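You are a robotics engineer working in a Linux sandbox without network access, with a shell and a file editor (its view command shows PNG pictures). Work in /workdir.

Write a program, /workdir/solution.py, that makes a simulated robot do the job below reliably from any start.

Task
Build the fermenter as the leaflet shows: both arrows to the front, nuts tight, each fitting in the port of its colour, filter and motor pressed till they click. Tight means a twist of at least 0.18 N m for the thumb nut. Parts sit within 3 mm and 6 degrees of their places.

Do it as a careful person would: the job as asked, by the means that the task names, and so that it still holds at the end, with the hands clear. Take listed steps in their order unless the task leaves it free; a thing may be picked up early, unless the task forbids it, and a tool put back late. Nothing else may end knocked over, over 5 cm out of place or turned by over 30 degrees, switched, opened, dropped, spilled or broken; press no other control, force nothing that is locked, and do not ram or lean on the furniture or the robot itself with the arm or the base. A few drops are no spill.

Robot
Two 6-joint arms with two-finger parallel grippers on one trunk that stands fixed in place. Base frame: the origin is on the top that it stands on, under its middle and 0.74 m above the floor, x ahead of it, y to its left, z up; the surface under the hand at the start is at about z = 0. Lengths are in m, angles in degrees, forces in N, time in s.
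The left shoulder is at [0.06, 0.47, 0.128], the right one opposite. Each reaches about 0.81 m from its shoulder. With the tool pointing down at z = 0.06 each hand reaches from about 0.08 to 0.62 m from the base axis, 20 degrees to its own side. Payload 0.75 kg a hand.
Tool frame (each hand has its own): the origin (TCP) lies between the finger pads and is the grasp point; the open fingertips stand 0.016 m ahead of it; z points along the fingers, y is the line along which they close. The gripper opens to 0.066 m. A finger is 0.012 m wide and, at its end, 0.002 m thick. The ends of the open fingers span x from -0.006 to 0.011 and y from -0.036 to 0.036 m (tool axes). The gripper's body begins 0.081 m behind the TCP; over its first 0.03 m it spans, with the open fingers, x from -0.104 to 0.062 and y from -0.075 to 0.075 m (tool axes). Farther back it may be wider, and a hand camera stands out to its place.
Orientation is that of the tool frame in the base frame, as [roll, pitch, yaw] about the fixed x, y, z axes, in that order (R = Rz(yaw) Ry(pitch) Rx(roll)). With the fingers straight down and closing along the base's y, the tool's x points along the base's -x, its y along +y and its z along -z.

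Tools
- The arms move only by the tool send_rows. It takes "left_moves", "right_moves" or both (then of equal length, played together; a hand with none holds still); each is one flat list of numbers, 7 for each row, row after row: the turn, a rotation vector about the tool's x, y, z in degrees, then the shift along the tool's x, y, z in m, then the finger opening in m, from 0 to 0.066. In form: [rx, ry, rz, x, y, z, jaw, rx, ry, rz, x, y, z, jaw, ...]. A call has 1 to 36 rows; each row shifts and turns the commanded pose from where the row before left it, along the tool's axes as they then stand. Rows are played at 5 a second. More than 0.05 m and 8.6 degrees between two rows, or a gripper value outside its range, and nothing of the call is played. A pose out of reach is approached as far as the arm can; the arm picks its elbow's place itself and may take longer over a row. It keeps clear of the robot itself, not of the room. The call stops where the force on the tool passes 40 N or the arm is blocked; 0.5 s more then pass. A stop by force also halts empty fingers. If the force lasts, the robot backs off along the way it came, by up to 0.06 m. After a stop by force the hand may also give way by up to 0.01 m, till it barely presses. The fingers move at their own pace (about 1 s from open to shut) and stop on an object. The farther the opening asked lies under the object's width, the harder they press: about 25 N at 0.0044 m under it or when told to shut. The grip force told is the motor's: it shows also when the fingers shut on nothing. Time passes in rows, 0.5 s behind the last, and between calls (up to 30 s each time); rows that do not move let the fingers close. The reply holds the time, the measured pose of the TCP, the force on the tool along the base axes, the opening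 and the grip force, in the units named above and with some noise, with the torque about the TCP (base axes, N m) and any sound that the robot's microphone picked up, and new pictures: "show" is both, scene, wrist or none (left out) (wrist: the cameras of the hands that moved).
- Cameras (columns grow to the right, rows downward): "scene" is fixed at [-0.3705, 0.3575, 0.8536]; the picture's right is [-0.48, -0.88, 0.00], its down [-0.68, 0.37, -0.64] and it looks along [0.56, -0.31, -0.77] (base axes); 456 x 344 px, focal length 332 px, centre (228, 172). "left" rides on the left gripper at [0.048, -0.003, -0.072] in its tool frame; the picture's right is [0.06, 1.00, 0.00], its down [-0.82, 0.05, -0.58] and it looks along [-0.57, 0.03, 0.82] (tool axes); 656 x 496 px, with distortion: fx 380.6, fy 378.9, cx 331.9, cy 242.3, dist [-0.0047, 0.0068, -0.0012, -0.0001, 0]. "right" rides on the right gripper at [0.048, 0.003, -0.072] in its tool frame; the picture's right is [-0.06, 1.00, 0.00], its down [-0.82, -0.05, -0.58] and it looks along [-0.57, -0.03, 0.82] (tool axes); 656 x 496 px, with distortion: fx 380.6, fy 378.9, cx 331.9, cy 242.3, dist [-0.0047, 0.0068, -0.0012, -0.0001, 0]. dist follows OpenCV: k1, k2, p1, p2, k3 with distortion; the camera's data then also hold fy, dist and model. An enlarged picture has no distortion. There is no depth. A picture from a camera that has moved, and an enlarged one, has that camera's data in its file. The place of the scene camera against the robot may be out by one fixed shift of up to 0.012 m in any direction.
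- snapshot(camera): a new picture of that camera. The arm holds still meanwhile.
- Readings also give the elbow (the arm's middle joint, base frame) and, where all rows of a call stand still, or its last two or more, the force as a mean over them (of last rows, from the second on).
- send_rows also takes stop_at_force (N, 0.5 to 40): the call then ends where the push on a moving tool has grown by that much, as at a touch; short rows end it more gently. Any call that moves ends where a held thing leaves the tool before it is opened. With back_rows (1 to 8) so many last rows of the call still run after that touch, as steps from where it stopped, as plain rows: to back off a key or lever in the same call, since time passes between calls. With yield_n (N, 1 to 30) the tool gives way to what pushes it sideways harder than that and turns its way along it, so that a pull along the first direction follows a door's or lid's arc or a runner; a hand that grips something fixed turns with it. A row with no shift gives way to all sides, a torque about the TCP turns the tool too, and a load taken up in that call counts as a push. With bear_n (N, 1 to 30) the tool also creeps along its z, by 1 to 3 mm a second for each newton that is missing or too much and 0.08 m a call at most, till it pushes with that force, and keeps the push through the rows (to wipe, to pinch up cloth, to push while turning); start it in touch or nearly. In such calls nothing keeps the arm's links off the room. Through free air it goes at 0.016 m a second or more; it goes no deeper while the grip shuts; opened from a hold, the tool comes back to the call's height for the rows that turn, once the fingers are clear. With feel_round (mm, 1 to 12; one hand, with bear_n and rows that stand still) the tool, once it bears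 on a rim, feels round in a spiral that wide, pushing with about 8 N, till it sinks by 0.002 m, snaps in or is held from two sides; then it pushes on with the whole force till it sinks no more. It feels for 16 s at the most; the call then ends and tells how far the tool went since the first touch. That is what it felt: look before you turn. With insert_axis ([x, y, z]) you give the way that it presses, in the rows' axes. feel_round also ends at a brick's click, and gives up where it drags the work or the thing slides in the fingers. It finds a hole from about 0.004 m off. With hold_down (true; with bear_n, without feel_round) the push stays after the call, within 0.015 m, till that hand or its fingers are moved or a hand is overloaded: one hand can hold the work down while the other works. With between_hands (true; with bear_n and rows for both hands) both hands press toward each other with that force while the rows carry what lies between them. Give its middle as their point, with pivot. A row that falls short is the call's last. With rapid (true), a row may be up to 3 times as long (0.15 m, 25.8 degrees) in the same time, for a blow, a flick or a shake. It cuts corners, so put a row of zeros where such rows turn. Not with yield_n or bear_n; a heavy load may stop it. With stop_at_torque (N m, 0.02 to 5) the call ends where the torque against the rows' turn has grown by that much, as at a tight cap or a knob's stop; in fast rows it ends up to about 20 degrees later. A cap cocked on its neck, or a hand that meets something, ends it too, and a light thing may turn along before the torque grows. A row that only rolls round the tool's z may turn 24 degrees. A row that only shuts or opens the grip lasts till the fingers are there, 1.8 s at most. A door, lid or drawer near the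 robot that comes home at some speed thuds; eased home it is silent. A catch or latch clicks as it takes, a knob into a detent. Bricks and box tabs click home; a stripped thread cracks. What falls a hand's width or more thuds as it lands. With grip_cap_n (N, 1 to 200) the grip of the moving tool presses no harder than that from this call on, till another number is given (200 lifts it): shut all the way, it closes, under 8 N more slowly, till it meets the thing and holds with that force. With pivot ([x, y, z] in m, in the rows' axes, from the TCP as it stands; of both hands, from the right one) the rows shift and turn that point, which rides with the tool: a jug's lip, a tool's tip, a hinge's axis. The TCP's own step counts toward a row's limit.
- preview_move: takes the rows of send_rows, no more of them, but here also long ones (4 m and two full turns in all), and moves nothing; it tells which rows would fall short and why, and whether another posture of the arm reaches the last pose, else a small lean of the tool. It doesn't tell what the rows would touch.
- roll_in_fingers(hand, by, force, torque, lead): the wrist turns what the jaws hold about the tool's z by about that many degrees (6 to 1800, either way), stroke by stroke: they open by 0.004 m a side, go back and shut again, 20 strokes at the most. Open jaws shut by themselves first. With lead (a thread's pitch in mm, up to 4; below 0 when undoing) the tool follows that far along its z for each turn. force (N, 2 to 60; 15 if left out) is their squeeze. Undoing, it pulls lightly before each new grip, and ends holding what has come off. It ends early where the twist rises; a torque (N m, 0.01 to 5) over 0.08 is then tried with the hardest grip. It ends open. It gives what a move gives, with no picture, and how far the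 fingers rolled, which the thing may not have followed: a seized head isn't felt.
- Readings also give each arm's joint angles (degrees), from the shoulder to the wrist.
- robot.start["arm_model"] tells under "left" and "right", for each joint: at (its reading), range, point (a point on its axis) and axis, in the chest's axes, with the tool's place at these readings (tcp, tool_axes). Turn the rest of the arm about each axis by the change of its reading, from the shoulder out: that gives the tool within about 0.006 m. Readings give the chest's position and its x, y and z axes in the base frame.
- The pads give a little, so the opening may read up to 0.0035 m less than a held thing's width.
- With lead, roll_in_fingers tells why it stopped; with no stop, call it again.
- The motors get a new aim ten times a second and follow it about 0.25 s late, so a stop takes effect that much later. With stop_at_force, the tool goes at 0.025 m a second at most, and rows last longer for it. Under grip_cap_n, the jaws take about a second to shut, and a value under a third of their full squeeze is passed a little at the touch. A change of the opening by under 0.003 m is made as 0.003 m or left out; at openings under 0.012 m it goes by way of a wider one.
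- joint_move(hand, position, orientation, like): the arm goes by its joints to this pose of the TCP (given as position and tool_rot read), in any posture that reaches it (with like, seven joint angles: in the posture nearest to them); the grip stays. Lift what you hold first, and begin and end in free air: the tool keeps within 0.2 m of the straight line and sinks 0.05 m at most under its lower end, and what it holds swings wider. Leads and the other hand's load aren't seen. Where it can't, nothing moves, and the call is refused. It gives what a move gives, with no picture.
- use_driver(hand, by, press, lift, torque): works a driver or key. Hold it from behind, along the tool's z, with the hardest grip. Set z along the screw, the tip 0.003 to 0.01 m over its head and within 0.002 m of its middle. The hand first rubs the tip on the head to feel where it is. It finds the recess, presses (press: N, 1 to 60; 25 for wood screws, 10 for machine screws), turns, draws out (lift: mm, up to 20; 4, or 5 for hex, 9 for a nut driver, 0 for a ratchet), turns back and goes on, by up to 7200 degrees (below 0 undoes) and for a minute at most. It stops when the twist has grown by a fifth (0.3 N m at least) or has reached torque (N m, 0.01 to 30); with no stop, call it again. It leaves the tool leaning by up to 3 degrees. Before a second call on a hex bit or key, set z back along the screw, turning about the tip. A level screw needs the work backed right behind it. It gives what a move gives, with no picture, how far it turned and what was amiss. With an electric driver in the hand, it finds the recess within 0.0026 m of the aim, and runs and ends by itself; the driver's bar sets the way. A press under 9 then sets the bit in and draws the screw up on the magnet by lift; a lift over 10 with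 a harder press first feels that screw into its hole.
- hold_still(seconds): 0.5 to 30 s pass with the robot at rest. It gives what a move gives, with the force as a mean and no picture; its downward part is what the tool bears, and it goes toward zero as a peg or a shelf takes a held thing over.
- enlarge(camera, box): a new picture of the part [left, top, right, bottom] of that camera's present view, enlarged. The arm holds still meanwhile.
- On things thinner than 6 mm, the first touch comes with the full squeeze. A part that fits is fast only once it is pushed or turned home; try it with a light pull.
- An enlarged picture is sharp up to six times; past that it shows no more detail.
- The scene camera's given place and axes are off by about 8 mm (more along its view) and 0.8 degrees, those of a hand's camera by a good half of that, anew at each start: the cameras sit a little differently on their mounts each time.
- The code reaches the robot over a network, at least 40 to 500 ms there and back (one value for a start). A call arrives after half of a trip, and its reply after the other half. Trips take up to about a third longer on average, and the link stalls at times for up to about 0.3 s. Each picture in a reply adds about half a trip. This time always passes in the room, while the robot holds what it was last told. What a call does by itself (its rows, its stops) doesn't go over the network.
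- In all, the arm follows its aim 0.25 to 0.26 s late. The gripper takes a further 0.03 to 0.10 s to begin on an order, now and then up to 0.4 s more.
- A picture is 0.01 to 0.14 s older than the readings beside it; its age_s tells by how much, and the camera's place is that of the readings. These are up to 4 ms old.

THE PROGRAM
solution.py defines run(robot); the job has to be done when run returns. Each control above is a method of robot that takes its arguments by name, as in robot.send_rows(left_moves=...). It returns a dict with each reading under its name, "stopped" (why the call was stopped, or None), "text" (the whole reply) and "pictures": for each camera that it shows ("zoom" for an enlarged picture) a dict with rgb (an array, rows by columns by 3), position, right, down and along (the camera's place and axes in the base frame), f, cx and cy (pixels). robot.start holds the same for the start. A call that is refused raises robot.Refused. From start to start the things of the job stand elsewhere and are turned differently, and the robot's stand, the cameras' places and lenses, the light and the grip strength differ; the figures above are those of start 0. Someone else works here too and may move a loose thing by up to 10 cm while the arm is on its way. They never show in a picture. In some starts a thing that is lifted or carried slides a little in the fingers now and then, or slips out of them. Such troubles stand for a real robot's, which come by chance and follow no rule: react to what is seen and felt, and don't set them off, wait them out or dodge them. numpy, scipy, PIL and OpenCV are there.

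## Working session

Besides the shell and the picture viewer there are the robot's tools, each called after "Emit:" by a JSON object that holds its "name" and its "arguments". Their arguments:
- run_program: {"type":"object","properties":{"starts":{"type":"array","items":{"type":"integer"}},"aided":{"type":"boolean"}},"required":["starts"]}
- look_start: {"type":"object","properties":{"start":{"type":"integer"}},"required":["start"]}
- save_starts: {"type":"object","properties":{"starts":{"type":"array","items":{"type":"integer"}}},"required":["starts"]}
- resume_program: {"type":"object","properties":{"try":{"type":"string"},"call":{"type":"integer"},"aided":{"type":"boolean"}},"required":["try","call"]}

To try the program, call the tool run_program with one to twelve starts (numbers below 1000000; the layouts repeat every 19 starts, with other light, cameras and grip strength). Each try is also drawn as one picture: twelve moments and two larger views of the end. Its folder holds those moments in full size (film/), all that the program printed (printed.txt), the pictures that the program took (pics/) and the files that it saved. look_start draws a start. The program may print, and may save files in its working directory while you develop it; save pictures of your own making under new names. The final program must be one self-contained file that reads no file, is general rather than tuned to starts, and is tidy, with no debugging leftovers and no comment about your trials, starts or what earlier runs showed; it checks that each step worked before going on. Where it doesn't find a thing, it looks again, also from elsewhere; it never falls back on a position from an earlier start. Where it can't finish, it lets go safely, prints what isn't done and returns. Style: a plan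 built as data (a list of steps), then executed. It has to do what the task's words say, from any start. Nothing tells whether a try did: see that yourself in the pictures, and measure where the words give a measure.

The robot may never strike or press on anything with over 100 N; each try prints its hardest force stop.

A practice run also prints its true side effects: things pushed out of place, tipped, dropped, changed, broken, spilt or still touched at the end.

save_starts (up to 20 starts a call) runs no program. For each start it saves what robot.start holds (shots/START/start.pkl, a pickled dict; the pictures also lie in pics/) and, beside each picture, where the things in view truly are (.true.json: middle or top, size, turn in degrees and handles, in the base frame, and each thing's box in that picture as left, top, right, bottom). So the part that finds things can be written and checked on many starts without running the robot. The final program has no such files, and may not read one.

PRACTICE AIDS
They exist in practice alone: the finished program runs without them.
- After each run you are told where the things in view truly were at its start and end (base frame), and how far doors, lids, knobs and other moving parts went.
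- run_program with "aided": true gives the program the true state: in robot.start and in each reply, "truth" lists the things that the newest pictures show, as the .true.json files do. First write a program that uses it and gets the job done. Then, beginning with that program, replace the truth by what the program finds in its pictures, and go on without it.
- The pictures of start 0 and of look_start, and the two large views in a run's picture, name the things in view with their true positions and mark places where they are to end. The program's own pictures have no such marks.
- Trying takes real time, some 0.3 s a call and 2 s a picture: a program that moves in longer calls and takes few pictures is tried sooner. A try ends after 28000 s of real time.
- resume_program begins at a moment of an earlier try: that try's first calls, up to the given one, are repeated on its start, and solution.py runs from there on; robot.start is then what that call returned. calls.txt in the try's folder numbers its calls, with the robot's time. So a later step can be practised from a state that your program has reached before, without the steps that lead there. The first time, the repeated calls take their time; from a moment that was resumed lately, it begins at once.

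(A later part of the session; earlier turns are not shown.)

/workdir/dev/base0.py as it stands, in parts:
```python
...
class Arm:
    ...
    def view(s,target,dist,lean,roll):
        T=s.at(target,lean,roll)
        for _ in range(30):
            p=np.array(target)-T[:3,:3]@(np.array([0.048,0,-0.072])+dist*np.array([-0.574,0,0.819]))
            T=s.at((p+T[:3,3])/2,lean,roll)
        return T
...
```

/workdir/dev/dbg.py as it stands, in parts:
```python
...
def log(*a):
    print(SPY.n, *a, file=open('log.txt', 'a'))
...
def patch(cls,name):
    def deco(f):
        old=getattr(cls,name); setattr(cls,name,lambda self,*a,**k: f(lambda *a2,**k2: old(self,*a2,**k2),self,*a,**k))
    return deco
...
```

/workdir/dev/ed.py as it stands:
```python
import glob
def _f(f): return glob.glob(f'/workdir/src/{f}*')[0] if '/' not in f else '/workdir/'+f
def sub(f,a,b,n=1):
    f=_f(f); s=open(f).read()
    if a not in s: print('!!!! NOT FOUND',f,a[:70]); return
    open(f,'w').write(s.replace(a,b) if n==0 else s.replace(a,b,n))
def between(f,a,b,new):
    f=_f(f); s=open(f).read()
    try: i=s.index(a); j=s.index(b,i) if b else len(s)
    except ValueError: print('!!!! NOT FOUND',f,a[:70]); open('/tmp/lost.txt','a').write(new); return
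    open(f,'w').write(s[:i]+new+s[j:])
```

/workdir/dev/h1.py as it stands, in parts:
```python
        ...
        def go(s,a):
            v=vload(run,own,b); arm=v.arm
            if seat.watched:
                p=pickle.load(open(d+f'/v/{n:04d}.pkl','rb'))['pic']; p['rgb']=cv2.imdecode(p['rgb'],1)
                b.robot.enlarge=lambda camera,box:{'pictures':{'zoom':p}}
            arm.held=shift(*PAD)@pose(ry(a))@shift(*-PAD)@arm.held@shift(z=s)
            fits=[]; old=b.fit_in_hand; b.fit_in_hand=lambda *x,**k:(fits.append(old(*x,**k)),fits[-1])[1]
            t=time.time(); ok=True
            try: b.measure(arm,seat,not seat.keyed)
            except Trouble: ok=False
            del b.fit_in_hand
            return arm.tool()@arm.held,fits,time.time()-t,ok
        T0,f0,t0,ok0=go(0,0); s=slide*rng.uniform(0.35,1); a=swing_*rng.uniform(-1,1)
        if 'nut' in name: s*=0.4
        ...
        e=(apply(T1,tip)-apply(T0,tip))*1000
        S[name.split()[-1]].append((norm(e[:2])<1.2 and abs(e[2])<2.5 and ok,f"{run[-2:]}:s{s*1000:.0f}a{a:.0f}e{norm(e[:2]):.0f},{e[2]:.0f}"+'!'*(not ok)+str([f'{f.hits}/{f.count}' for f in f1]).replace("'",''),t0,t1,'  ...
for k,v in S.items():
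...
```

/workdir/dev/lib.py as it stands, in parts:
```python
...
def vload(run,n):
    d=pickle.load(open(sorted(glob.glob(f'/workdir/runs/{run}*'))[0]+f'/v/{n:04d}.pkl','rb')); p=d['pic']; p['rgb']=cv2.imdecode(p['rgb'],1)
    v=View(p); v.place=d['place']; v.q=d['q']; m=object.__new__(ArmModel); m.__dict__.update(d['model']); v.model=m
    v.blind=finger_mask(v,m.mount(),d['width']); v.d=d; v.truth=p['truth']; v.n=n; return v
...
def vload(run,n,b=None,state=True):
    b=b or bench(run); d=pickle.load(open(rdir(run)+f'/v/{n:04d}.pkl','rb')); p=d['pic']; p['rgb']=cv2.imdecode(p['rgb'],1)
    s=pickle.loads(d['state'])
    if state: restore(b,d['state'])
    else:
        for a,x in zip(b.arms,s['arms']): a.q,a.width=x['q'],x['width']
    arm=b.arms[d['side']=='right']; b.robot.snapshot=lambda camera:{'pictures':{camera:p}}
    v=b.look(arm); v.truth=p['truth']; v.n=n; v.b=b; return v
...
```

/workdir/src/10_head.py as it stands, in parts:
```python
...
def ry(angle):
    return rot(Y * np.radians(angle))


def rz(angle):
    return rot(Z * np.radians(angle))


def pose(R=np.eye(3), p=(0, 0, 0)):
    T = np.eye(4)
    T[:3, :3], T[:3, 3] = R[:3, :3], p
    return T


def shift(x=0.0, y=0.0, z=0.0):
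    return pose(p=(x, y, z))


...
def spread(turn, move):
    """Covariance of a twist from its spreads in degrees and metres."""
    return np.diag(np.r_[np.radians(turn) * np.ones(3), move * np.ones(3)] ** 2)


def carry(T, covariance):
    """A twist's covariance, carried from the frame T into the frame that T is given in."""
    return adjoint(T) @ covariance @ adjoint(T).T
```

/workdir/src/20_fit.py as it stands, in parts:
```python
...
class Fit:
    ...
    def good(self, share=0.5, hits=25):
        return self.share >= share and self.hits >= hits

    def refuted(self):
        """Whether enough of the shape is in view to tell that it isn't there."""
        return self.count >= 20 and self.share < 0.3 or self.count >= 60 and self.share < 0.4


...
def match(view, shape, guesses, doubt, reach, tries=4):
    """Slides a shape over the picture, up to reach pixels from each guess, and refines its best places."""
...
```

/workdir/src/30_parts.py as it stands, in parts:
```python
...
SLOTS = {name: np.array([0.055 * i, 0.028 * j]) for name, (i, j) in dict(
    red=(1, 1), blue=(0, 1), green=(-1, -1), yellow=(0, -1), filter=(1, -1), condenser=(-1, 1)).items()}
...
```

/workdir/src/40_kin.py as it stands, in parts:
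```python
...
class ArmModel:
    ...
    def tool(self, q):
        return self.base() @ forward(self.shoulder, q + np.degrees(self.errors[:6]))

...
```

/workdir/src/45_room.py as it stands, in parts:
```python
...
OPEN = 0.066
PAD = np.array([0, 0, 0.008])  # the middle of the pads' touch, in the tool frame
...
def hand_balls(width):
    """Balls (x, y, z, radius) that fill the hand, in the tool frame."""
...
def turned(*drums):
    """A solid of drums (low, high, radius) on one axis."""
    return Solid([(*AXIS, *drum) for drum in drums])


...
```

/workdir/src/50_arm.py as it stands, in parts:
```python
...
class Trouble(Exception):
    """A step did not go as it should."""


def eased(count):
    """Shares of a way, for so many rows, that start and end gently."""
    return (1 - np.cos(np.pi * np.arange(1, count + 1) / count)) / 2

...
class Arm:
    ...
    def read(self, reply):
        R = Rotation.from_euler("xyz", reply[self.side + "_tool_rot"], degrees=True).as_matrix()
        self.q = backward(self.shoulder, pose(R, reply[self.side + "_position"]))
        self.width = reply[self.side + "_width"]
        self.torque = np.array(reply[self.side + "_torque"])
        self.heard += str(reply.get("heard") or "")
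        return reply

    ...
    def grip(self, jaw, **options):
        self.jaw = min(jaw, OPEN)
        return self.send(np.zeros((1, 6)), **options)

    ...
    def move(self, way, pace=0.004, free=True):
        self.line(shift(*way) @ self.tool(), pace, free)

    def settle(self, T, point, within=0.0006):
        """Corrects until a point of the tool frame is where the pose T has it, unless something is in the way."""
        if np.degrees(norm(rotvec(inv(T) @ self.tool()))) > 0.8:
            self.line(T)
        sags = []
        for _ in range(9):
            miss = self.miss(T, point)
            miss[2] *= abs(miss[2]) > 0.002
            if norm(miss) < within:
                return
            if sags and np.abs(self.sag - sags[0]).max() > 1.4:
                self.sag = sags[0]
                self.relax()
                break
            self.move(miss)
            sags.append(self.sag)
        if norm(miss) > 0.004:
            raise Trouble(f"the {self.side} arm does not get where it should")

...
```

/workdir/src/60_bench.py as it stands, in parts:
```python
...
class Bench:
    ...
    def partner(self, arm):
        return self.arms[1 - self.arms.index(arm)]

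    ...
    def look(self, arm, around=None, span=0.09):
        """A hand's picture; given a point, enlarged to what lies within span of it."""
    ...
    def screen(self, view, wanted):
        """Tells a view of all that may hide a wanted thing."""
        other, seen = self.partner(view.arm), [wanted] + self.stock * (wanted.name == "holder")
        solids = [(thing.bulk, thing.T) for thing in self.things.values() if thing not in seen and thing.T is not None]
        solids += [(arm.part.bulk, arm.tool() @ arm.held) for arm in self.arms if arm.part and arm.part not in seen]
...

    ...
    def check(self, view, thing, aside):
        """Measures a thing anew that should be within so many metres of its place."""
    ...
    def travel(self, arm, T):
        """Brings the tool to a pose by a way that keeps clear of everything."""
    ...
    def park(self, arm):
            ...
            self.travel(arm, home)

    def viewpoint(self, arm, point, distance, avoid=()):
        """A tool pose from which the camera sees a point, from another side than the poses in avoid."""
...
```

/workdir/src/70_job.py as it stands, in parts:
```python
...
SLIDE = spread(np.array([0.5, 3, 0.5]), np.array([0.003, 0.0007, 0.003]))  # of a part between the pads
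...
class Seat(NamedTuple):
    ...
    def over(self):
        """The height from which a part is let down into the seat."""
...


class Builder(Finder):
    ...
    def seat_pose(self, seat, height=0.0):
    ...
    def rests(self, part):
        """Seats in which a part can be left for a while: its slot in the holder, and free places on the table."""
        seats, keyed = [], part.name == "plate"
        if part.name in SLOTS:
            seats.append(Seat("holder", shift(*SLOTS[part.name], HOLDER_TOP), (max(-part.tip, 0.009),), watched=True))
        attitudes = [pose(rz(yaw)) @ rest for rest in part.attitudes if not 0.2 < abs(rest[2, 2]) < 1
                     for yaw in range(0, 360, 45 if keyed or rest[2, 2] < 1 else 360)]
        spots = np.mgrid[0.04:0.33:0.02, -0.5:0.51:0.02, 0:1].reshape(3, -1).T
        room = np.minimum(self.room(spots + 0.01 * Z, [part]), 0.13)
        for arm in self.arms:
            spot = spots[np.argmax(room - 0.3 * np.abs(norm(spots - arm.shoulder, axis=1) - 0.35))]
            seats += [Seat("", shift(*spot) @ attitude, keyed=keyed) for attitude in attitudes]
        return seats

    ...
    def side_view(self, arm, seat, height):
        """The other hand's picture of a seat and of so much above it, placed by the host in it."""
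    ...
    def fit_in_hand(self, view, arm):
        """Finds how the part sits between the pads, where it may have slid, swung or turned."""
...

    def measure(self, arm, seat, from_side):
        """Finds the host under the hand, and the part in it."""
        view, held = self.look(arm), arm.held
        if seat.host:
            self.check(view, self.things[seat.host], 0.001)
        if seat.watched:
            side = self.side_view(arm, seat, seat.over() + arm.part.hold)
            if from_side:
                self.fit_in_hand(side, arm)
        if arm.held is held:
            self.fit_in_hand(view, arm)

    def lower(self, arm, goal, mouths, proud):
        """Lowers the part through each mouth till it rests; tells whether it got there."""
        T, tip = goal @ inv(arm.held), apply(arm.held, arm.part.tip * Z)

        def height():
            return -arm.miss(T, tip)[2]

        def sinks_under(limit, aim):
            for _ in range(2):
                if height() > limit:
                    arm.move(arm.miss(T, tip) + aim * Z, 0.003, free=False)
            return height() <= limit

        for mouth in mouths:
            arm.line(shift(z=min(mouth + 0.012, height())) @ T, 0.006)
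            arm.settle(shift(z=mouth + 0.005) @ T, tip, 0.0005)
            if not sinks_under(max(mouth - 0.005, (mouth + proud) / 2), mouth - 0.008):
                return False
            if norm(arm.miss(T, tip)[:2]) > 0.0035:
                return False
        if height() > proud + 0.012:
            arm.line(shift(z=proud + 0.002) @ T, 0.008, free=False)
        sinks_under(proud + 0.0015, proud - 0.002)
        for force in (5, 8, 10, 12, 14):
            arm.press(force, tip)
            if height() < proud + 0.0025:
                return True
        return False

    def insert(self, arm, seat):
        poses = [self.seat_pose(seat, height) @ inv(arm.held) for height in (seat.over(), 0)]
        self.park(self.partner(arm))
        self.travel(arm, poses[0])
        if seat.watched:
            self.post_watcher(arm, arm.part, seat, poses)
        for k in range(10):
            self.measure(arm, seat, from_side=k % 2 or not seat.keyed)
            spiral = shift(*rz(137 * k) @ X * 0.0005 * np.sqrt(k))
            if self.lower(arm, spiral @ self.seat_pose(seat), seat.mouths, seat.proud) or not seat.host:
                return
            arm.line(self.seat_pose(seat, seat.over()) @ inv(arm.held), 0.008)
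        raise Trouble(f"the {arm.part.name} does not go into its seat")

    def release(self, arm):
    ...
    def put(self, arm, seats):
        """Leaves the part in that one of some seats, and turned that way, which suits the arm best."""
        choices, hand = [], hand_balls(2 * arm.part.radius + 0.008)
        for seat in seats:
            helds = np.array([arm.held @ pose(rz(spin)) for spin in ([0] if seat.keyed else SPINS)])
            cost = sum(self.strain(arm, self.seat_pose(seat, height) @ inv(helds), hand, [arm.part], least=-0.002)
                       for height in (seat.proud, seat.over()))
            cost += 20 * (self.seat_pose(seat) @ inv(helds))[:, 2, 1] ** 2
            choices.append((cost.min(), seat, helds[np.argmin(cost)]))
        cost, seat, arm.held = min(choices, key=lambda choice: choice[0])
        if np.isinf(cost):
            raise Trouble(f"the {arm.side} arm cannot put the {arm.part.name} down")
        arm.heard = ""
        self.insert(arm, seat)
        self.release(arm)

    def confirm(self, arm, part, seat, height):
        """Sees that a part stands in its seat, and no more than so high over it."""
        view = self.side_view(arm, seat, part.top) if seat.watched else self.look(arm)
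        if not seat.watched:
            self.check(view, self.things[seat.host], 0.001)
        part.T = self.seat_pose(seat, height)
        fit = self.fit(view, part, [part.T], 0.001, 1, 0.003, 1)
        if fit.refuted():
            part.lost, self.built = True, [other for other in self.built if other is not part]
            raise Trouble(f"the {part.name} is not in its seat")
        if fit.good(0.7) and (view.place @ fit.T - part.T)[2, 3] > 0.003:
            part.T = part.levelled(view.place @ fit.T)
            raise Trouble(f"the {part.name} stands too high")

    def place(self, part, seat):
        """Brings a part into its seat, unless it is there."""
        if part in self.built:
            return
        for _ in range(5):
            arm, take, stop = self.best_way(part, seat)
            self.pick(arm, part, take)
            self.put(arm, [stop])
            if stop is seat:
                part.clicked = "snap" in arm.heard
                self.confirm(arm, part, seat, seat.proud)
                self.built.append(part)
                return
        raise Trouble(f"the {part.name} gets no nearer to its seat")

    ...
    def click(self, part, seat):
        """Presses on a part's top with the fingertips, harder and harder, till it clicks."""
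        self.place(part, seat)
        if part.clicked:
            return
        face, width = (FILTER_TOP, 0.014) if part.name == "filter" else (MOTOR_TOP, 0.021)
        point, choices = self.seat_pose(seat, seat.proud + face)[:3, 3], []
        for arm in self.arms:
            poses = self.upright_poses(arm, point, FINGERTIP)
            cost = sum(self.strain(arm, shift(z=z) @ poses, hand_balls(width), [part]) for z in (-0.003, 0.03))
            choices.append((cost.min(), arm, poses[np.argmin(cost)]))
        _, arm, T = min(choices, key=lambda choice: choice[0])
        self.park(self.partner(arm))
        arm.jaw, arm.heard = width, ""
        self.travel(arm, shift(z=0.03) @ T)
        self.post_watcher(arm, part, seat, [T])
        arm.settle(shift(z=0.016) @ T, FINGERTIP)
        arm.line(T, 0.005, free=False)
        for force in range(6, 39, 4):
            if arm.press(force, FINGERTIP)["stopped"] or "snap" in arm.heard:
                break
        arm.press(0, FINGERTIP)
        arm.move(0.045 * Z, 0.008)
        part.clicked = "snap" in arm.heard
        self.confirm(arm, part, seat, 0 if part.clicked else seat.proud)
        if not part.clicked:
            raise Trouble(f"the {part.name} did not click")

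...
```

```bash
cd /workdir && python - <<'E'
exec(open('/workdir/dev/ed.py').read())
between('70','    def fit_in_hand','    def measure','''    def fit_in_hand(self, view, arm):
        """Finds how the part sits between the pads, where it may have slid, swung or turned."""
        part, pads = arm.part, inv(view.place) @ arm.tool() @ shift(*PAD)
        slid = [shift(*-PAD) @ arm.held @ shift(z=-way) for way in np.arange(0, part.top - part.hold + 0.005, 0.006)]
        reach = min(0.008 * view.K[0, 0] / norm(pads[:3, 3]), 40)
        doubt = carry(pads, SLIDE) + carry(pads @ slid[0], spread(3 * Z, 0))
        yaws = range(-18, 19, 6) if part.name == "plate" else [0]
        swung = [pose(ry(angle)) @ T @ pose(rz(yaw)) for T in slid[::2] for angle in range(-15, 16, 3) for yaw in yaws]
        self.screen(view, part)
        fit = match(view, part.shape, [pads @ slid[0]], doubt, reach)
        for guesses, enough in ((slid, 1.1), (swung, 0.75)):
            if not fit.good(enough):
                other = match(view, part.shape, pads @ np.array(guesses), doubt, reach)
                fit = other if other.merit > 1.3 * fit.merit else fit
        if fit.good() or fit.good(0.75, 10):
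            arm.held = shift(*PAD) @ inv(pads) @ fit.T
        return fit

''')
E
(python dev/h1.py 039_start7,039_start80,039_start81 0.022 0 v > out/h1a.txt &  python dev/h1.py 039_start8[2-8] 0.022 12 v > out/h1b.txt; wait); cat out/h1a.txt out/h1b.txt
```

```text
shaft 6 / 6 t 0.7 0.7
   base 90/117 | 95/117 | 103/117 | 89/116 | 101/117 | 94/117
plate 6 / 6 t 0.8 0.8
   base 183/228 | 160/199 | 175/226 | 146/192 | 157/206 | 209/238
nut 12 / 12 t 0.4 0.4
   base 54/55 | 58/74 | 55/57 | 64/77 | 55/59 | 50/71 | 54/57 | 65/74 | 55/57 | 68/74 | 50/56 | 56/59
red 6 / 6 t 0.8 0.8
   base 71/85 | 78/84 | 67/84 | 66/87 | 78/84 | 57/80
blue 6 / 6 t 0.7 0.7
   base 80/86 | 80/85 | 83/86 | 79/84 | 78/86 | 79/84
yellow 6 / 6 t 0.7 0.7
   base 75/81 | 74/82 | 74/82 | 74/82 | 75/81 | 79/88
green 6 / 6 t 0.7 0.7
   base 80/89 | 83/91 | 83/89 | 86/89 | 86/91 | 73/91
condenser 6 / 6 t 0.7 0.7
   base 58/62 | 49/53 | 59/63 | 61/64 | 51/53 | 56/65
filter 6 / 6 t 0.8 0.6
   base 13/13 | 17/21 | 15/19 | 10/10 | 12/12 | 23/24
motor 6 / 6 t 0.9 0.9
   base 89/115 | 86/111 | 80/112 | 87/110 | 90/119 | 67/112
shaft 6 / 6 t 0.7 1.0
   base 93/115 | 94/116 | 101/116 | 102/115 | 100/116 | 105/117
plate 6 / 6 t 0.8 1.3
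   base 173/209 | 213/251 | 201/237 | 159/210 | 196/222 | 181/231
nut 9 / 12 t 0.4 0.4 84:s4a8e2,2[51/55] 84:s7a7e2,2[52/57] 88:s7a-9e1,1[54/56]
   base 52/55 | 72/76 | 53/59 | 62/73 | 51/55 | 56/60 | 52/57 | 59/72 | 55/58 | 52/56 | 53/56 | 65/76
red 6 / 6 t 0.9 0.9
   base 70/84 | 79/85 | 57/85 | 64/86 | 52/78 | 75/84
blue 6 / 6 t 0.7 0.9
   base 80/83 | 78/86 | 81/85 | 82/86 | 81/85 | 74/84
yellow 6 / 6 t 0.7 0.8
   base 74/80 | 75/82 | 79/85 | 75/82 | 62/71 | 76/81
green 5 / 6 t 0.7 0.7 85:s17a-6e0,18[45/56]
   base 78/90 | 84/90 | 79/91 | 83/89 | 58/90 | 79/88
condenser 6 / 6 t 0.6 0.7
   base 50/56 | 49/52 | 54/56 | 50/50 | 50/57 | 52/56
filter 5 / 6 t 0.7 0.7 83:s17a8e1,17[6/20, 12/46]
   base 13/13 | 13/15 | 30/37 | 19/23 | 23/28 | 15/19
motor 3 / 6 t 0.9 0.7 82:s18a-5e0,24[56/69] 84:s20a-5e0,24[51/67] 86:s22a-6e0,24[51/64]
   base 80/108 | 84/108 | 73/108 | 86/113 | 78/108 | 88/112
```

```bash
cd /workdir && python - <<'E'
exec(open('/workdir/dev/ed.py').read())
between('70','    def fit_in_hand','    def measure','''    def fit_in_hand(self, view, arm):
        """Finds how the part sits between the pads, where it may have slid, swung or turned."""
        part, pads, held = arm.part, inv(view.place) @ arm.tool() @ shift(*PAD), shift(*-PAD) @ arm.held
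        reach = min(0.008 * view.K[0, 0] / norm(pads[:3, 3]), 40)
        doubt = carry(pads, SLIDE) + carry(pads @ held, spread(3 * Z, 0))
        shifted = [pads @ pose(ry(angle)) @ held @ pose(rz(yaw), -way * Z)
                   for angle in range(-21, 22, 3) for way in np.arange(0, part.top - part.hold + 0.005, 0.008)
                   for yaw in (range(-18, 19, 6) if part.name == "plate" else [0])]
        self.screen(view, part)
        fit, other = (match(view, part.shape, guesses, doubt, reach) for guesses in ([pads @ held], shifted))
        fit = other if other.merit > 1.3 * fit.merit else fit
        if fit.good() or fit.good(0.75, 10):
            arm.held = shift(*PAD) @ inv(pads) @ fit.T
        return fit

''')
sub('dev/h1.py',"b.measure(arm,seat,not seat.keyed)","b.measure(arm,seat,seat.keyed if os.environ.get('OWN') else not seat.keyed)")
sub('dev/h1.py',"T0,f0,t0,ok0=go(0,0);","T0,f0,t0,ok0=go(0,0); v=vload(run,own,b); d0=dtw(v.arm.tool()@v.arm.held,T0); big=str(d0.round().astype(int)).replace(' ',',').replace(',,',',') if np.abs(d0).max()>3 else '';")
sub('dev/h1.py',"+'!'*(not ok0)","+'!'*(not ok0)+big")
E
(OWN=1 python dev/h1.py 039 0.022 12 v > out/h1a.txt &  python dev/h1.py 039 0.022 12 v > out/h1b.txt; wait); cat out/h1a.txt; echo; cat out/h1b.txt
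```

```text
shaft 7 / 12 t 1.1 1.1 77:s15a12e14,5[26/48] 78:s20a0e2,2[36/54] 80:s13a-4e2,2[33/57] 82:s22a7e2,-2[47/59] 88:s9a2e5,10[18/28]
   base 71/93 | 44/58 | 42/53 | 63/73 | 42/58 | 78/95 | 45/57 | 75/112 | 91/109 | 50/62[,0,-1,0,1,0,-8] | 73/90 | 43/61
plate 9 / 12 t 4.0 3.7 83:s10a-3e3,0[28/34] 86:s10a0e1,-0[67/69] 88:s11a-6e2,0[57/59]
   base 35/36 | 89/96 | 64/72 | 87/92 | 79/83 | 20/22[,1,-3,0,1,0,0] | 47/50 | 32/34 | 78/85 | 48/131 159/210 | 67/69[,0,0,-5,1,0,0] | 61/64
nut 20 / 24 t 0.6 0.6 78:s4a8e1,1[56/57] 83:s4a8e3,2[52/58] 84:s4a10e2,2[51/57] 85:s8a3e1,1[49/56]
   base 54/55 | 58/74 | 55/57 | 64/77 | 55/59 | 50/71 | 54/57 | 65/74 | 55/57 | 68/74 | 50/56 | 56/59 | 52/55 | 72/76 | 53/59 | 62/73 | 51/55 | 56/60 | 52/57 | 59/72 | 55/58 | 52/56 | 53/56 | 65/76
red 10 / 12 t 1.1 1.1 80:s9a3e5,3[50/59] 84:s8a-5e2,0[46/66]
   base 56/64 | 45/64 | 51/62 | 45/62 | 50/61 | 53/73 | 52/61 | 52/60[-3,3,1,0,0,2] | 48/65 | 45/63 | 58/71 | 52/63
blue 9 / 12 t 1.1 1.1 76:s18a1e1,1[55/61] 82:s11a-9e2,1[51/60] 86:s10a1e2,1[57/69]
   base 56/63 | 48/62[,3,4,-1,0,0,2] | 54/64 | 50/62 | 56/63 | 49/69 | 53/64 | 49/59[,3,5,1,1,-1,1] | 56/69 | 50/62 | 55/69 | 56/65
yellow 8 / 12 t 1.0 1.0 78:s20a9e2,-1[53/57] 79:s20a9e2,-1[51/56] 80:s17a-2e2,15[39/48] 86:s14a11e3,1[52/62]
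   base 53/58 | 55/59 | 54/57 | 52/55 | 51/55 | 58/66 | 53/57 | 57/58 | 48/63 | 51/55 | 50/62 | 49/57
green 5 / 12 t 1.0 1.0 76:s12a-1e2,2[56/60] 77:s8a1e2,1[54/63] 78:s20a-1e5,3[54/61] 80:s20a3e3,2[56/58] 82:s12a6e6,3[54/57] 83:s11a12e6,3[54/58]
   base 55/64 | 53/64 | 58/65 | 56/60 | 58/62 | 37/42 | 57/64 | 51/63 | 53/63 | 57/63 | 41/41[,0,4,0,-2,0,0] | 50/65
condenser 5 / 12 t 1.0 1.0 76:s10a-2e8,-21[30/50] 77:s14a-11e10,15[24/43] 78:s12a-12e10,-21[29/53] 79:s19a-7e1,-3[29/36] 82:s15a-8e7,-19[27/53] 85:s15a3e7,-19[31/52]
   base 26/35 | 32/37 | 27/35 | 29/35 | 31/36 | 34/48 | 25/33 | 31/35 | 34/39 | 30/34 | 35/43 | 29/35
filter 3 / 12 t 0.9 0.9 76:s11a-6e0,11[12/51] 77:s17a8e0,17[5/48] 78:s17a5e0,17[15/56] 79:s20a-10e1,20[7/28] 80:s15a-7e0,16[18/33] 82:s21a-2e1,21[8/45]
   base 14/39 | 10/38 | 13/70 | 8/35 | 15/41 | 34/48 | 14/59 | 11/69 | 40/50 | 14/66 | 41/49 | 11/40
motor 11 / 12 t 1.3 1.3 79:s20a-8e5,20[57/125]
   base 106/115 | 99/111 | 97/106[4,0,1,0,4,0] | 43/103 | 103/120[,0,0,0,0,0,-3] | 108/118 | 106/116 | 90/115 | 81/126 | 103/121 | 111/119 | 102/116

shaft 12 / 12 t 1.1 1.1
   base 90/117 | 95/117 | 103/117 | 89/116 | 101/117 | 94/117 | 93/115 | 94/116 | 101/116 | 102/115[,0,0,0,-1,0,-5] | 100/116 | 105/117
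plate 12 / 12 t 5.1 5.5
   base 183/228 | 160/199 | 175/226 | 146/192 | 157/206 | 209/238[,0,-4,-1,1,0,0] | 173/209 | 213/251 | 201/237 | 159/210 | 196/222[,0,0,-7,2,2,0] | 181/231
nut 20 / 24 t 0.6 0.6 78:s4a8e1,1[56/57] 83:s4a8e3,2[52/58] 84:s4a10e2,2[51/57] 85:s8a3e1,1[49/56]
   base 54/55 | 58/74 | 55/57 | 64/77 | 55/59 | 50/71 | 54/57 | 65/74 | 55/57 | 68/74 | 50/56 | 56/59 | 52/55 | 72/76 | 53/59 | 62/73 | 51/55 | 56/60 | 52/57 | 59/72 | 55/58 | 52/56 | 53/56 | 65/76
red 12 / 12 t 1.0 1.0
   base 71/85 | 78/84 | 67/84 | 66/87 | 78/84 | 57/80 | 70/84 | 79/85 | 57/85 | 64/86 | 52/78 | 75/84
blue 12 / 12 t 1.0 1.0
   base 80/86 | 80/85 | 83/86 | 79/84 | 78/86 | 79/84 | 80/83 | 78/86 | 81/85 | 82/86 | 81/85 | 74/84
yellow 12 / 12 t 1.0 1.0
   base 75/81 | 74/82 | 74/82 | 74/82 | 75/81 | 79/88 | 74/80 | 75/82 | 79/85 | 75/82 | 62/71 | 76/81
green 12 / 12 t 1.0 1.0
   base 80/89 | 83/91 | 83/89 | 86/89 | 86/91 | 73/91 | 78/90 | 84/90 | 79/91 | 83/89 | 58/90 | 79/88
condenser 12 / 12 t 0.9 1.0
   base 58/62 | 49/53 | 59/63 | 61/64 | 51/53 | 56/65 | 50/56 | 49/52 | 54/56 | 50/50 | 50/57 | 52/56
filter 11 / 12 t 0.8 0.7 79:s20a-10e1,20[0/0, 7/28]
   base 13/13 | 17/21 | 15/19 | 10/10 | 12/12 | 23/24 | 13/13 | 13/15 | 30/37 | 19/23 | 23/28 | 15/19
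motor 12 / 12 t 1.2 1.1
   base 89/115 | 86/111 | 80/112 | 87/110 | 90/119[,0,0,0,1,0,-4] | 67/112 | 80/108 | 84/108 | 73/108 | 86/113[,0,0,0,1,0,-3] | 78/108 | 88/112
```

```bash
cd /workdir && python dev/margins.py 037,038 | grep "sight" | cut -c1-150; python - <<'E'
exec(open('/workdir/dev/ed.py').read())
sub('50','''    """A step did not go as it should."""
''','''    """A step did not go as it should."""


class Blocked(Trouble):
    """Something is in the way of a hand."""
''')
sub('50','raise Trouble(f"the {self.side} arm does not get where','raise Blocked(f"the {self.side} arm does not get where')
between('70','    def measure','    def lower','''    def measure(self, arm, seat, from_side):
        """Finds the host under the hand, and the part in it."""
        views, held = [self.look(arm)], arm.held
        if seat.host:
            self.check(views[0], self.things[seat.host], 0.001)
        if seat.watched:
            views.insert(0 if from_side else 1, self.side_view(arm, seat, seat.over() + arm.part.hold))
        fits = [self.fit_in_hand(view, arm) for view in views if arm.held is held]
        if seat.host and arm.held is held and fits[0].refuted():
            arm.part.lost = True
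            raise Trouble(f"the {arm.part.name} has turned in the fingers")

''')
sub('70','''            if self.lower(arm, spiral @ self.seat_pose(seat), seat.mouths, seat.proud) or not seat.host:
                return
''','''            with suppress(Blocked):
                if self.lower(arm, spiral @ self.seat_pose(seat), seat.mouths, seat.proud) or not seat.host:
                    return
''')
sub('70','''        if part.name in SLOTS:
            seats.append''','''        if part.name in SLOTS and not part.lost:
            seats.append''')
sub('70','''        self.insert(arm, seat)
        self.release(arm)
''','''        self.insert(arm, seat)
        self.release(arm)
        if seat.host:
            self.confirm(arm, part, seat, seat.proud)
''')
sub('70','''        choices, hand = [], hand_balls(2 * arm.part.radius + 0.008)''','''        part, choices, hand = arm.part, [], hand_balls(2 * arm.part.radius + 0.008)''')
sub('70','hand, [arm.part], least=-0.002)','hand, [part], least=-0.002)')
sub('70','cannot put the {arm.part.name} down','cannot put the {part.name} down')
sub('70','''                self.confirm(arm, part, seat, seat.proud)
                self.built.append''','''                self.built.append''')
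between('70','    def confirm','        if fit.good(0.7) and (view.place','''    def seat_views(self, arm, part, seat):
        """Pictures of a seat: from the side, from where the hand is, then from elsewhere."""
        if seat.watched:
            yield self.side_view(arm, seat, part.top)
        used = []
        while len(used) < 3:
            if used:
                self.park(self.partner(arm))
                self.travel(arm, self.viewpoint(arm, self.seat_pose(seat, part.hold)[:3, 3], 0.2, used))
            used.append(arm.tool())
            view = self.look(arm)
            self.check(view, self.things[seat.host], 0.001)
            yield view

    def confirm(self, arm, part, seat, height):
        """Sees that a part stands in its seat, and no more than so high over it."""
        for view in self.seat_views(arm, part, seat):
            part.T = self.seat_pose(seat, height)
            fit = self.fit(view, part, [part.T], 0.001, 1, 0.003, 1)
            if fit.good(0.55) or fit.good(0.75, 14):
                break
        else:
            part.lost, self.built = True, [other for other in self.built if other is not part]
            raise Trouble(f"the {part.name} is not in its seat")
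''')
sub('70','''        arm.move(0.045 * Z, 0.008)
''','''        arm.move(0.045 * Z, 0.008)
        arm.grip(OPEN)
''')
E
for s in 115 121; do echo $s; tail -150 runs/041_start$s/calls.txt | head -118 | awk '{printf "%s:%.0f:%s ",$1,$2,substr($4,1,2)}'; echo;  ls runs/041_start$s/pics | grep png | tail -24 | tr '\n' ' ' | sed 's/.png//g'; echo; done
```

```text
('blue', 'place/sight') 12 med 1.00 0.98 40/41@037:37#438 1.00 36/36@037:62#515
('condenser', 'place/sight') 20 med 0.89 0.63 29/46@038:60#257 0.65 30/46@038:37#286
('filter', 'place/sight') 20 med 0.97 0.89 58/65@038:60#284 0.92 61/66@038:60#296
('green', 'place/sight') 24 med 1.00 0.91 31/34@038:62#186 0.91 32/35@038:62#188
('holder', 'place/sight') 106 med 0.86 0.69 209/304@037:60#458 0.70 253/363@038:72#118
('nut', 'place/sight') 33 med 0.83 0.53 71/135@037:62#239 0.71 55/78@037:62#249
('plate', 'place/sight') 37 med 0.98 0.92 314/341@038:37#47 0.92 321/348@037:37#106
('red', 'place/sight') 36 med 1.00 0.93 37/40@038:60#81 0.95 38/40@038:37#96
('shaft', 'place/sight') 20 med 0.84 0.72 116/162@037:62#37 0.76 55/72@037:37#61
('yellow', 'place/sight') 34 med 1.00 0.61 46/76@038:37#251 0.62 47/76@038:37#233
115
483:928:se 484:929:se 485:931:se 486:935:se 487:941:se 488:941:sn 489:942:en 490:944:se 491:945:se 492:946:se 493:947:se 494:948:se 495:950:se 496:951:se 497:952:se 498:954:se 499:955:se 500:957:se 501:959:se 502:961:se 503:962:en 504:969:se 505:974:se 506:974:sn 507:976:se 508:976:sn 509:979:se 510:980:se 511:982:se 512:987:se 513:994:se 514:994:sn 515:994:en 516:996:se 517:998:se 518:999:se 519:1000:se 520:1001:se 521:1002:se 522:1004:se 523:1005:se 524:1006:se 525:1008:se 526:1010:se 527:1012:se 528:1012:en 529:1019:se 530:1022:se 531:1028:se 532:1029:se 533:1030:se 534:1032:se 535:1033:se 536:1034:se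 537:1035:se 538:1036:se 539:1037:se 540:1038:se 541:1040:se 542:1041:se 543:1043:se 544:1045:se 545:1047:se 546:1047:en 547:1061:se 548:1066:se 549:1066:sn 550:1068:se 551:1068:sn 552:1070:se 553:1072:se 554:1073:se 555:1075:se 556:1077:se 557:1081:se 558:1083:se 559:1084:se 560:1087:se 561:1093:se 562:1094:sn 563:1106:se 564:1106:sn 565:1108:se 566:1108:sn 567:1111:se 568:1112:se 569:1113:se 570:1114:se 571:1115:se 572:1118:se 573:1119:se 574:1121:se 575:1125:se 576:1125:sn 577:1141:se 578:1141:sn 579:1143:se 580:1143:sn 581:1144:se 582:1146:se 583:1146:se 584:1149:se 585:1150:se 586:1151:se 587:1153:se 588:1160:se 589:1166:se 590:1171:se 591:1171:sn 592:1171:en 593:1173:se 594:1174:se 595:1175:se 596:1177:se 597:1179:se 598:1180:se 599:1181:se 600:1182:se 
520_zoom 523_right 525_right 535_right 536_zoom 551_zoom 554_right 556_right 562_right 563_zoom 577_zoom 595_zoom 599_right 601_right 612_right 614_right 616_right 627_right 629_right 631_right 642_right 643_zoom 665_zoom 682_zoom 
121
510:1024:se 511:1028:se 512:1028:sn 513:1030:se 514:1031:sn 515:1032:se 516:1035:se 517:1036:se 518:1038:se 519:1042:se 520:1049:se 521:1049:sn 522:1050:en 523:1052:se 524:1053:se 525:1054:se 526:1056:se 527:1058:se 528:1060:se 529:1061:se 530:1063:se 531:1066:se 532:1068:se 533:1068:en 534:1076:se 535:1080:se 536:1080:sn 537:1082:se 538:1082:sn 539:1085:se 540:1086:se 541:1088:se 542:1090:se 543:1094:se 544:1102:se 545:1102:sn 546:1102:en 547:1105:se 548:1106:se 549:1108:se 550:1109:se 551:1110:se 552:1112:se 553:1113:se 554:1115:se 555:1118:se 556:1120:se 557:1120:en 558:1128:se 559:1130:se 560:1137:se 561:1139:se 562:1140:se 563:1141:se 564:1142:se 565:1144:se 566:1145:se 567:1146:se 568:1147:se 569:1148:se 570:1150:se 571:1152:se 572:1154:se 573:1155:se 574:1157:se 575:1159:se 576:1161:se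 577:1161:en 578:1176:se 579:1181:se 580:1185:se 581:1186:sn 582:1188:se 583:1188:sn 584:1189:se 585:1192:se 586:1193:se 587:1194:se 588:1195:se 589:1196:se 590:1198:se 591:1204:se 592:1210:se 593:1210:sn 594:1213:se 595:1214:se 596:1216:se 597:1217:se 598:1219:se 599:1221:se 600:1223:se 601:1232:se 602:1232:sn 603:1234:se 604:1235:sn 605:1236:se 606:1238:se 607:1240:se 608:1241:se 609:1242:se 610:1244:se 611:1245:se 612:1248:se 613:1250:se 614:1250:sn 615:1255:se 616:1255:sn 617:1257:se 618:1258:sn 619:1260:se 620:1262:se 621:1263:se 622:1265:se 623:1270:se 624:1276:se 625:1276:sn 626:1277:en 627:1279:se 
559_zoom 562_right 564_right 571_right 572_zoom 584_zoom 587_right 589_right 596_right 597_zoom 609_zoom 629_zoom 634_right 636_right 646_right 655_right 657_right 668_right 670_right 672_right 679_right 680_zoom 697_zoom 712_zoom 
```

```bash
cd /workdir && cat > dev/slide.py <<'E'

EMU=int(os.getcwd().split('start')[-1])>=130 if 'start' in os.getcwd() else False
SIGHTS=[0]
@patch(Builder,'pick')
def _(old,self,*a):
    SIGHTS[0]=0; return old(*a)
@patch(Builder,'sight')
def _(old,self,arm,part):
    old(arm,part); SIGHTS[0]+=1
    if EMU and SIGHTS[0]==2 and part.T[2,2]>0.99:
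        rng=np.random.default_rng(int(abs(arm.q.sum())*1e4))
        s=dict(shaft=24,plate=15,motor=20,filter=11,condenser=19).get(part.name,7 if 'nut' in part.name else 18)*rng.uniform(0.5,1)
        log('PRINT SLIDE',part.name,round(s)); part.T=part.T@shift(z=s/1000)
E
cat src/*.py dev/dbg.py dev/slide.py > solution.py && python -c "import solution"
```

```text
(no output)
```

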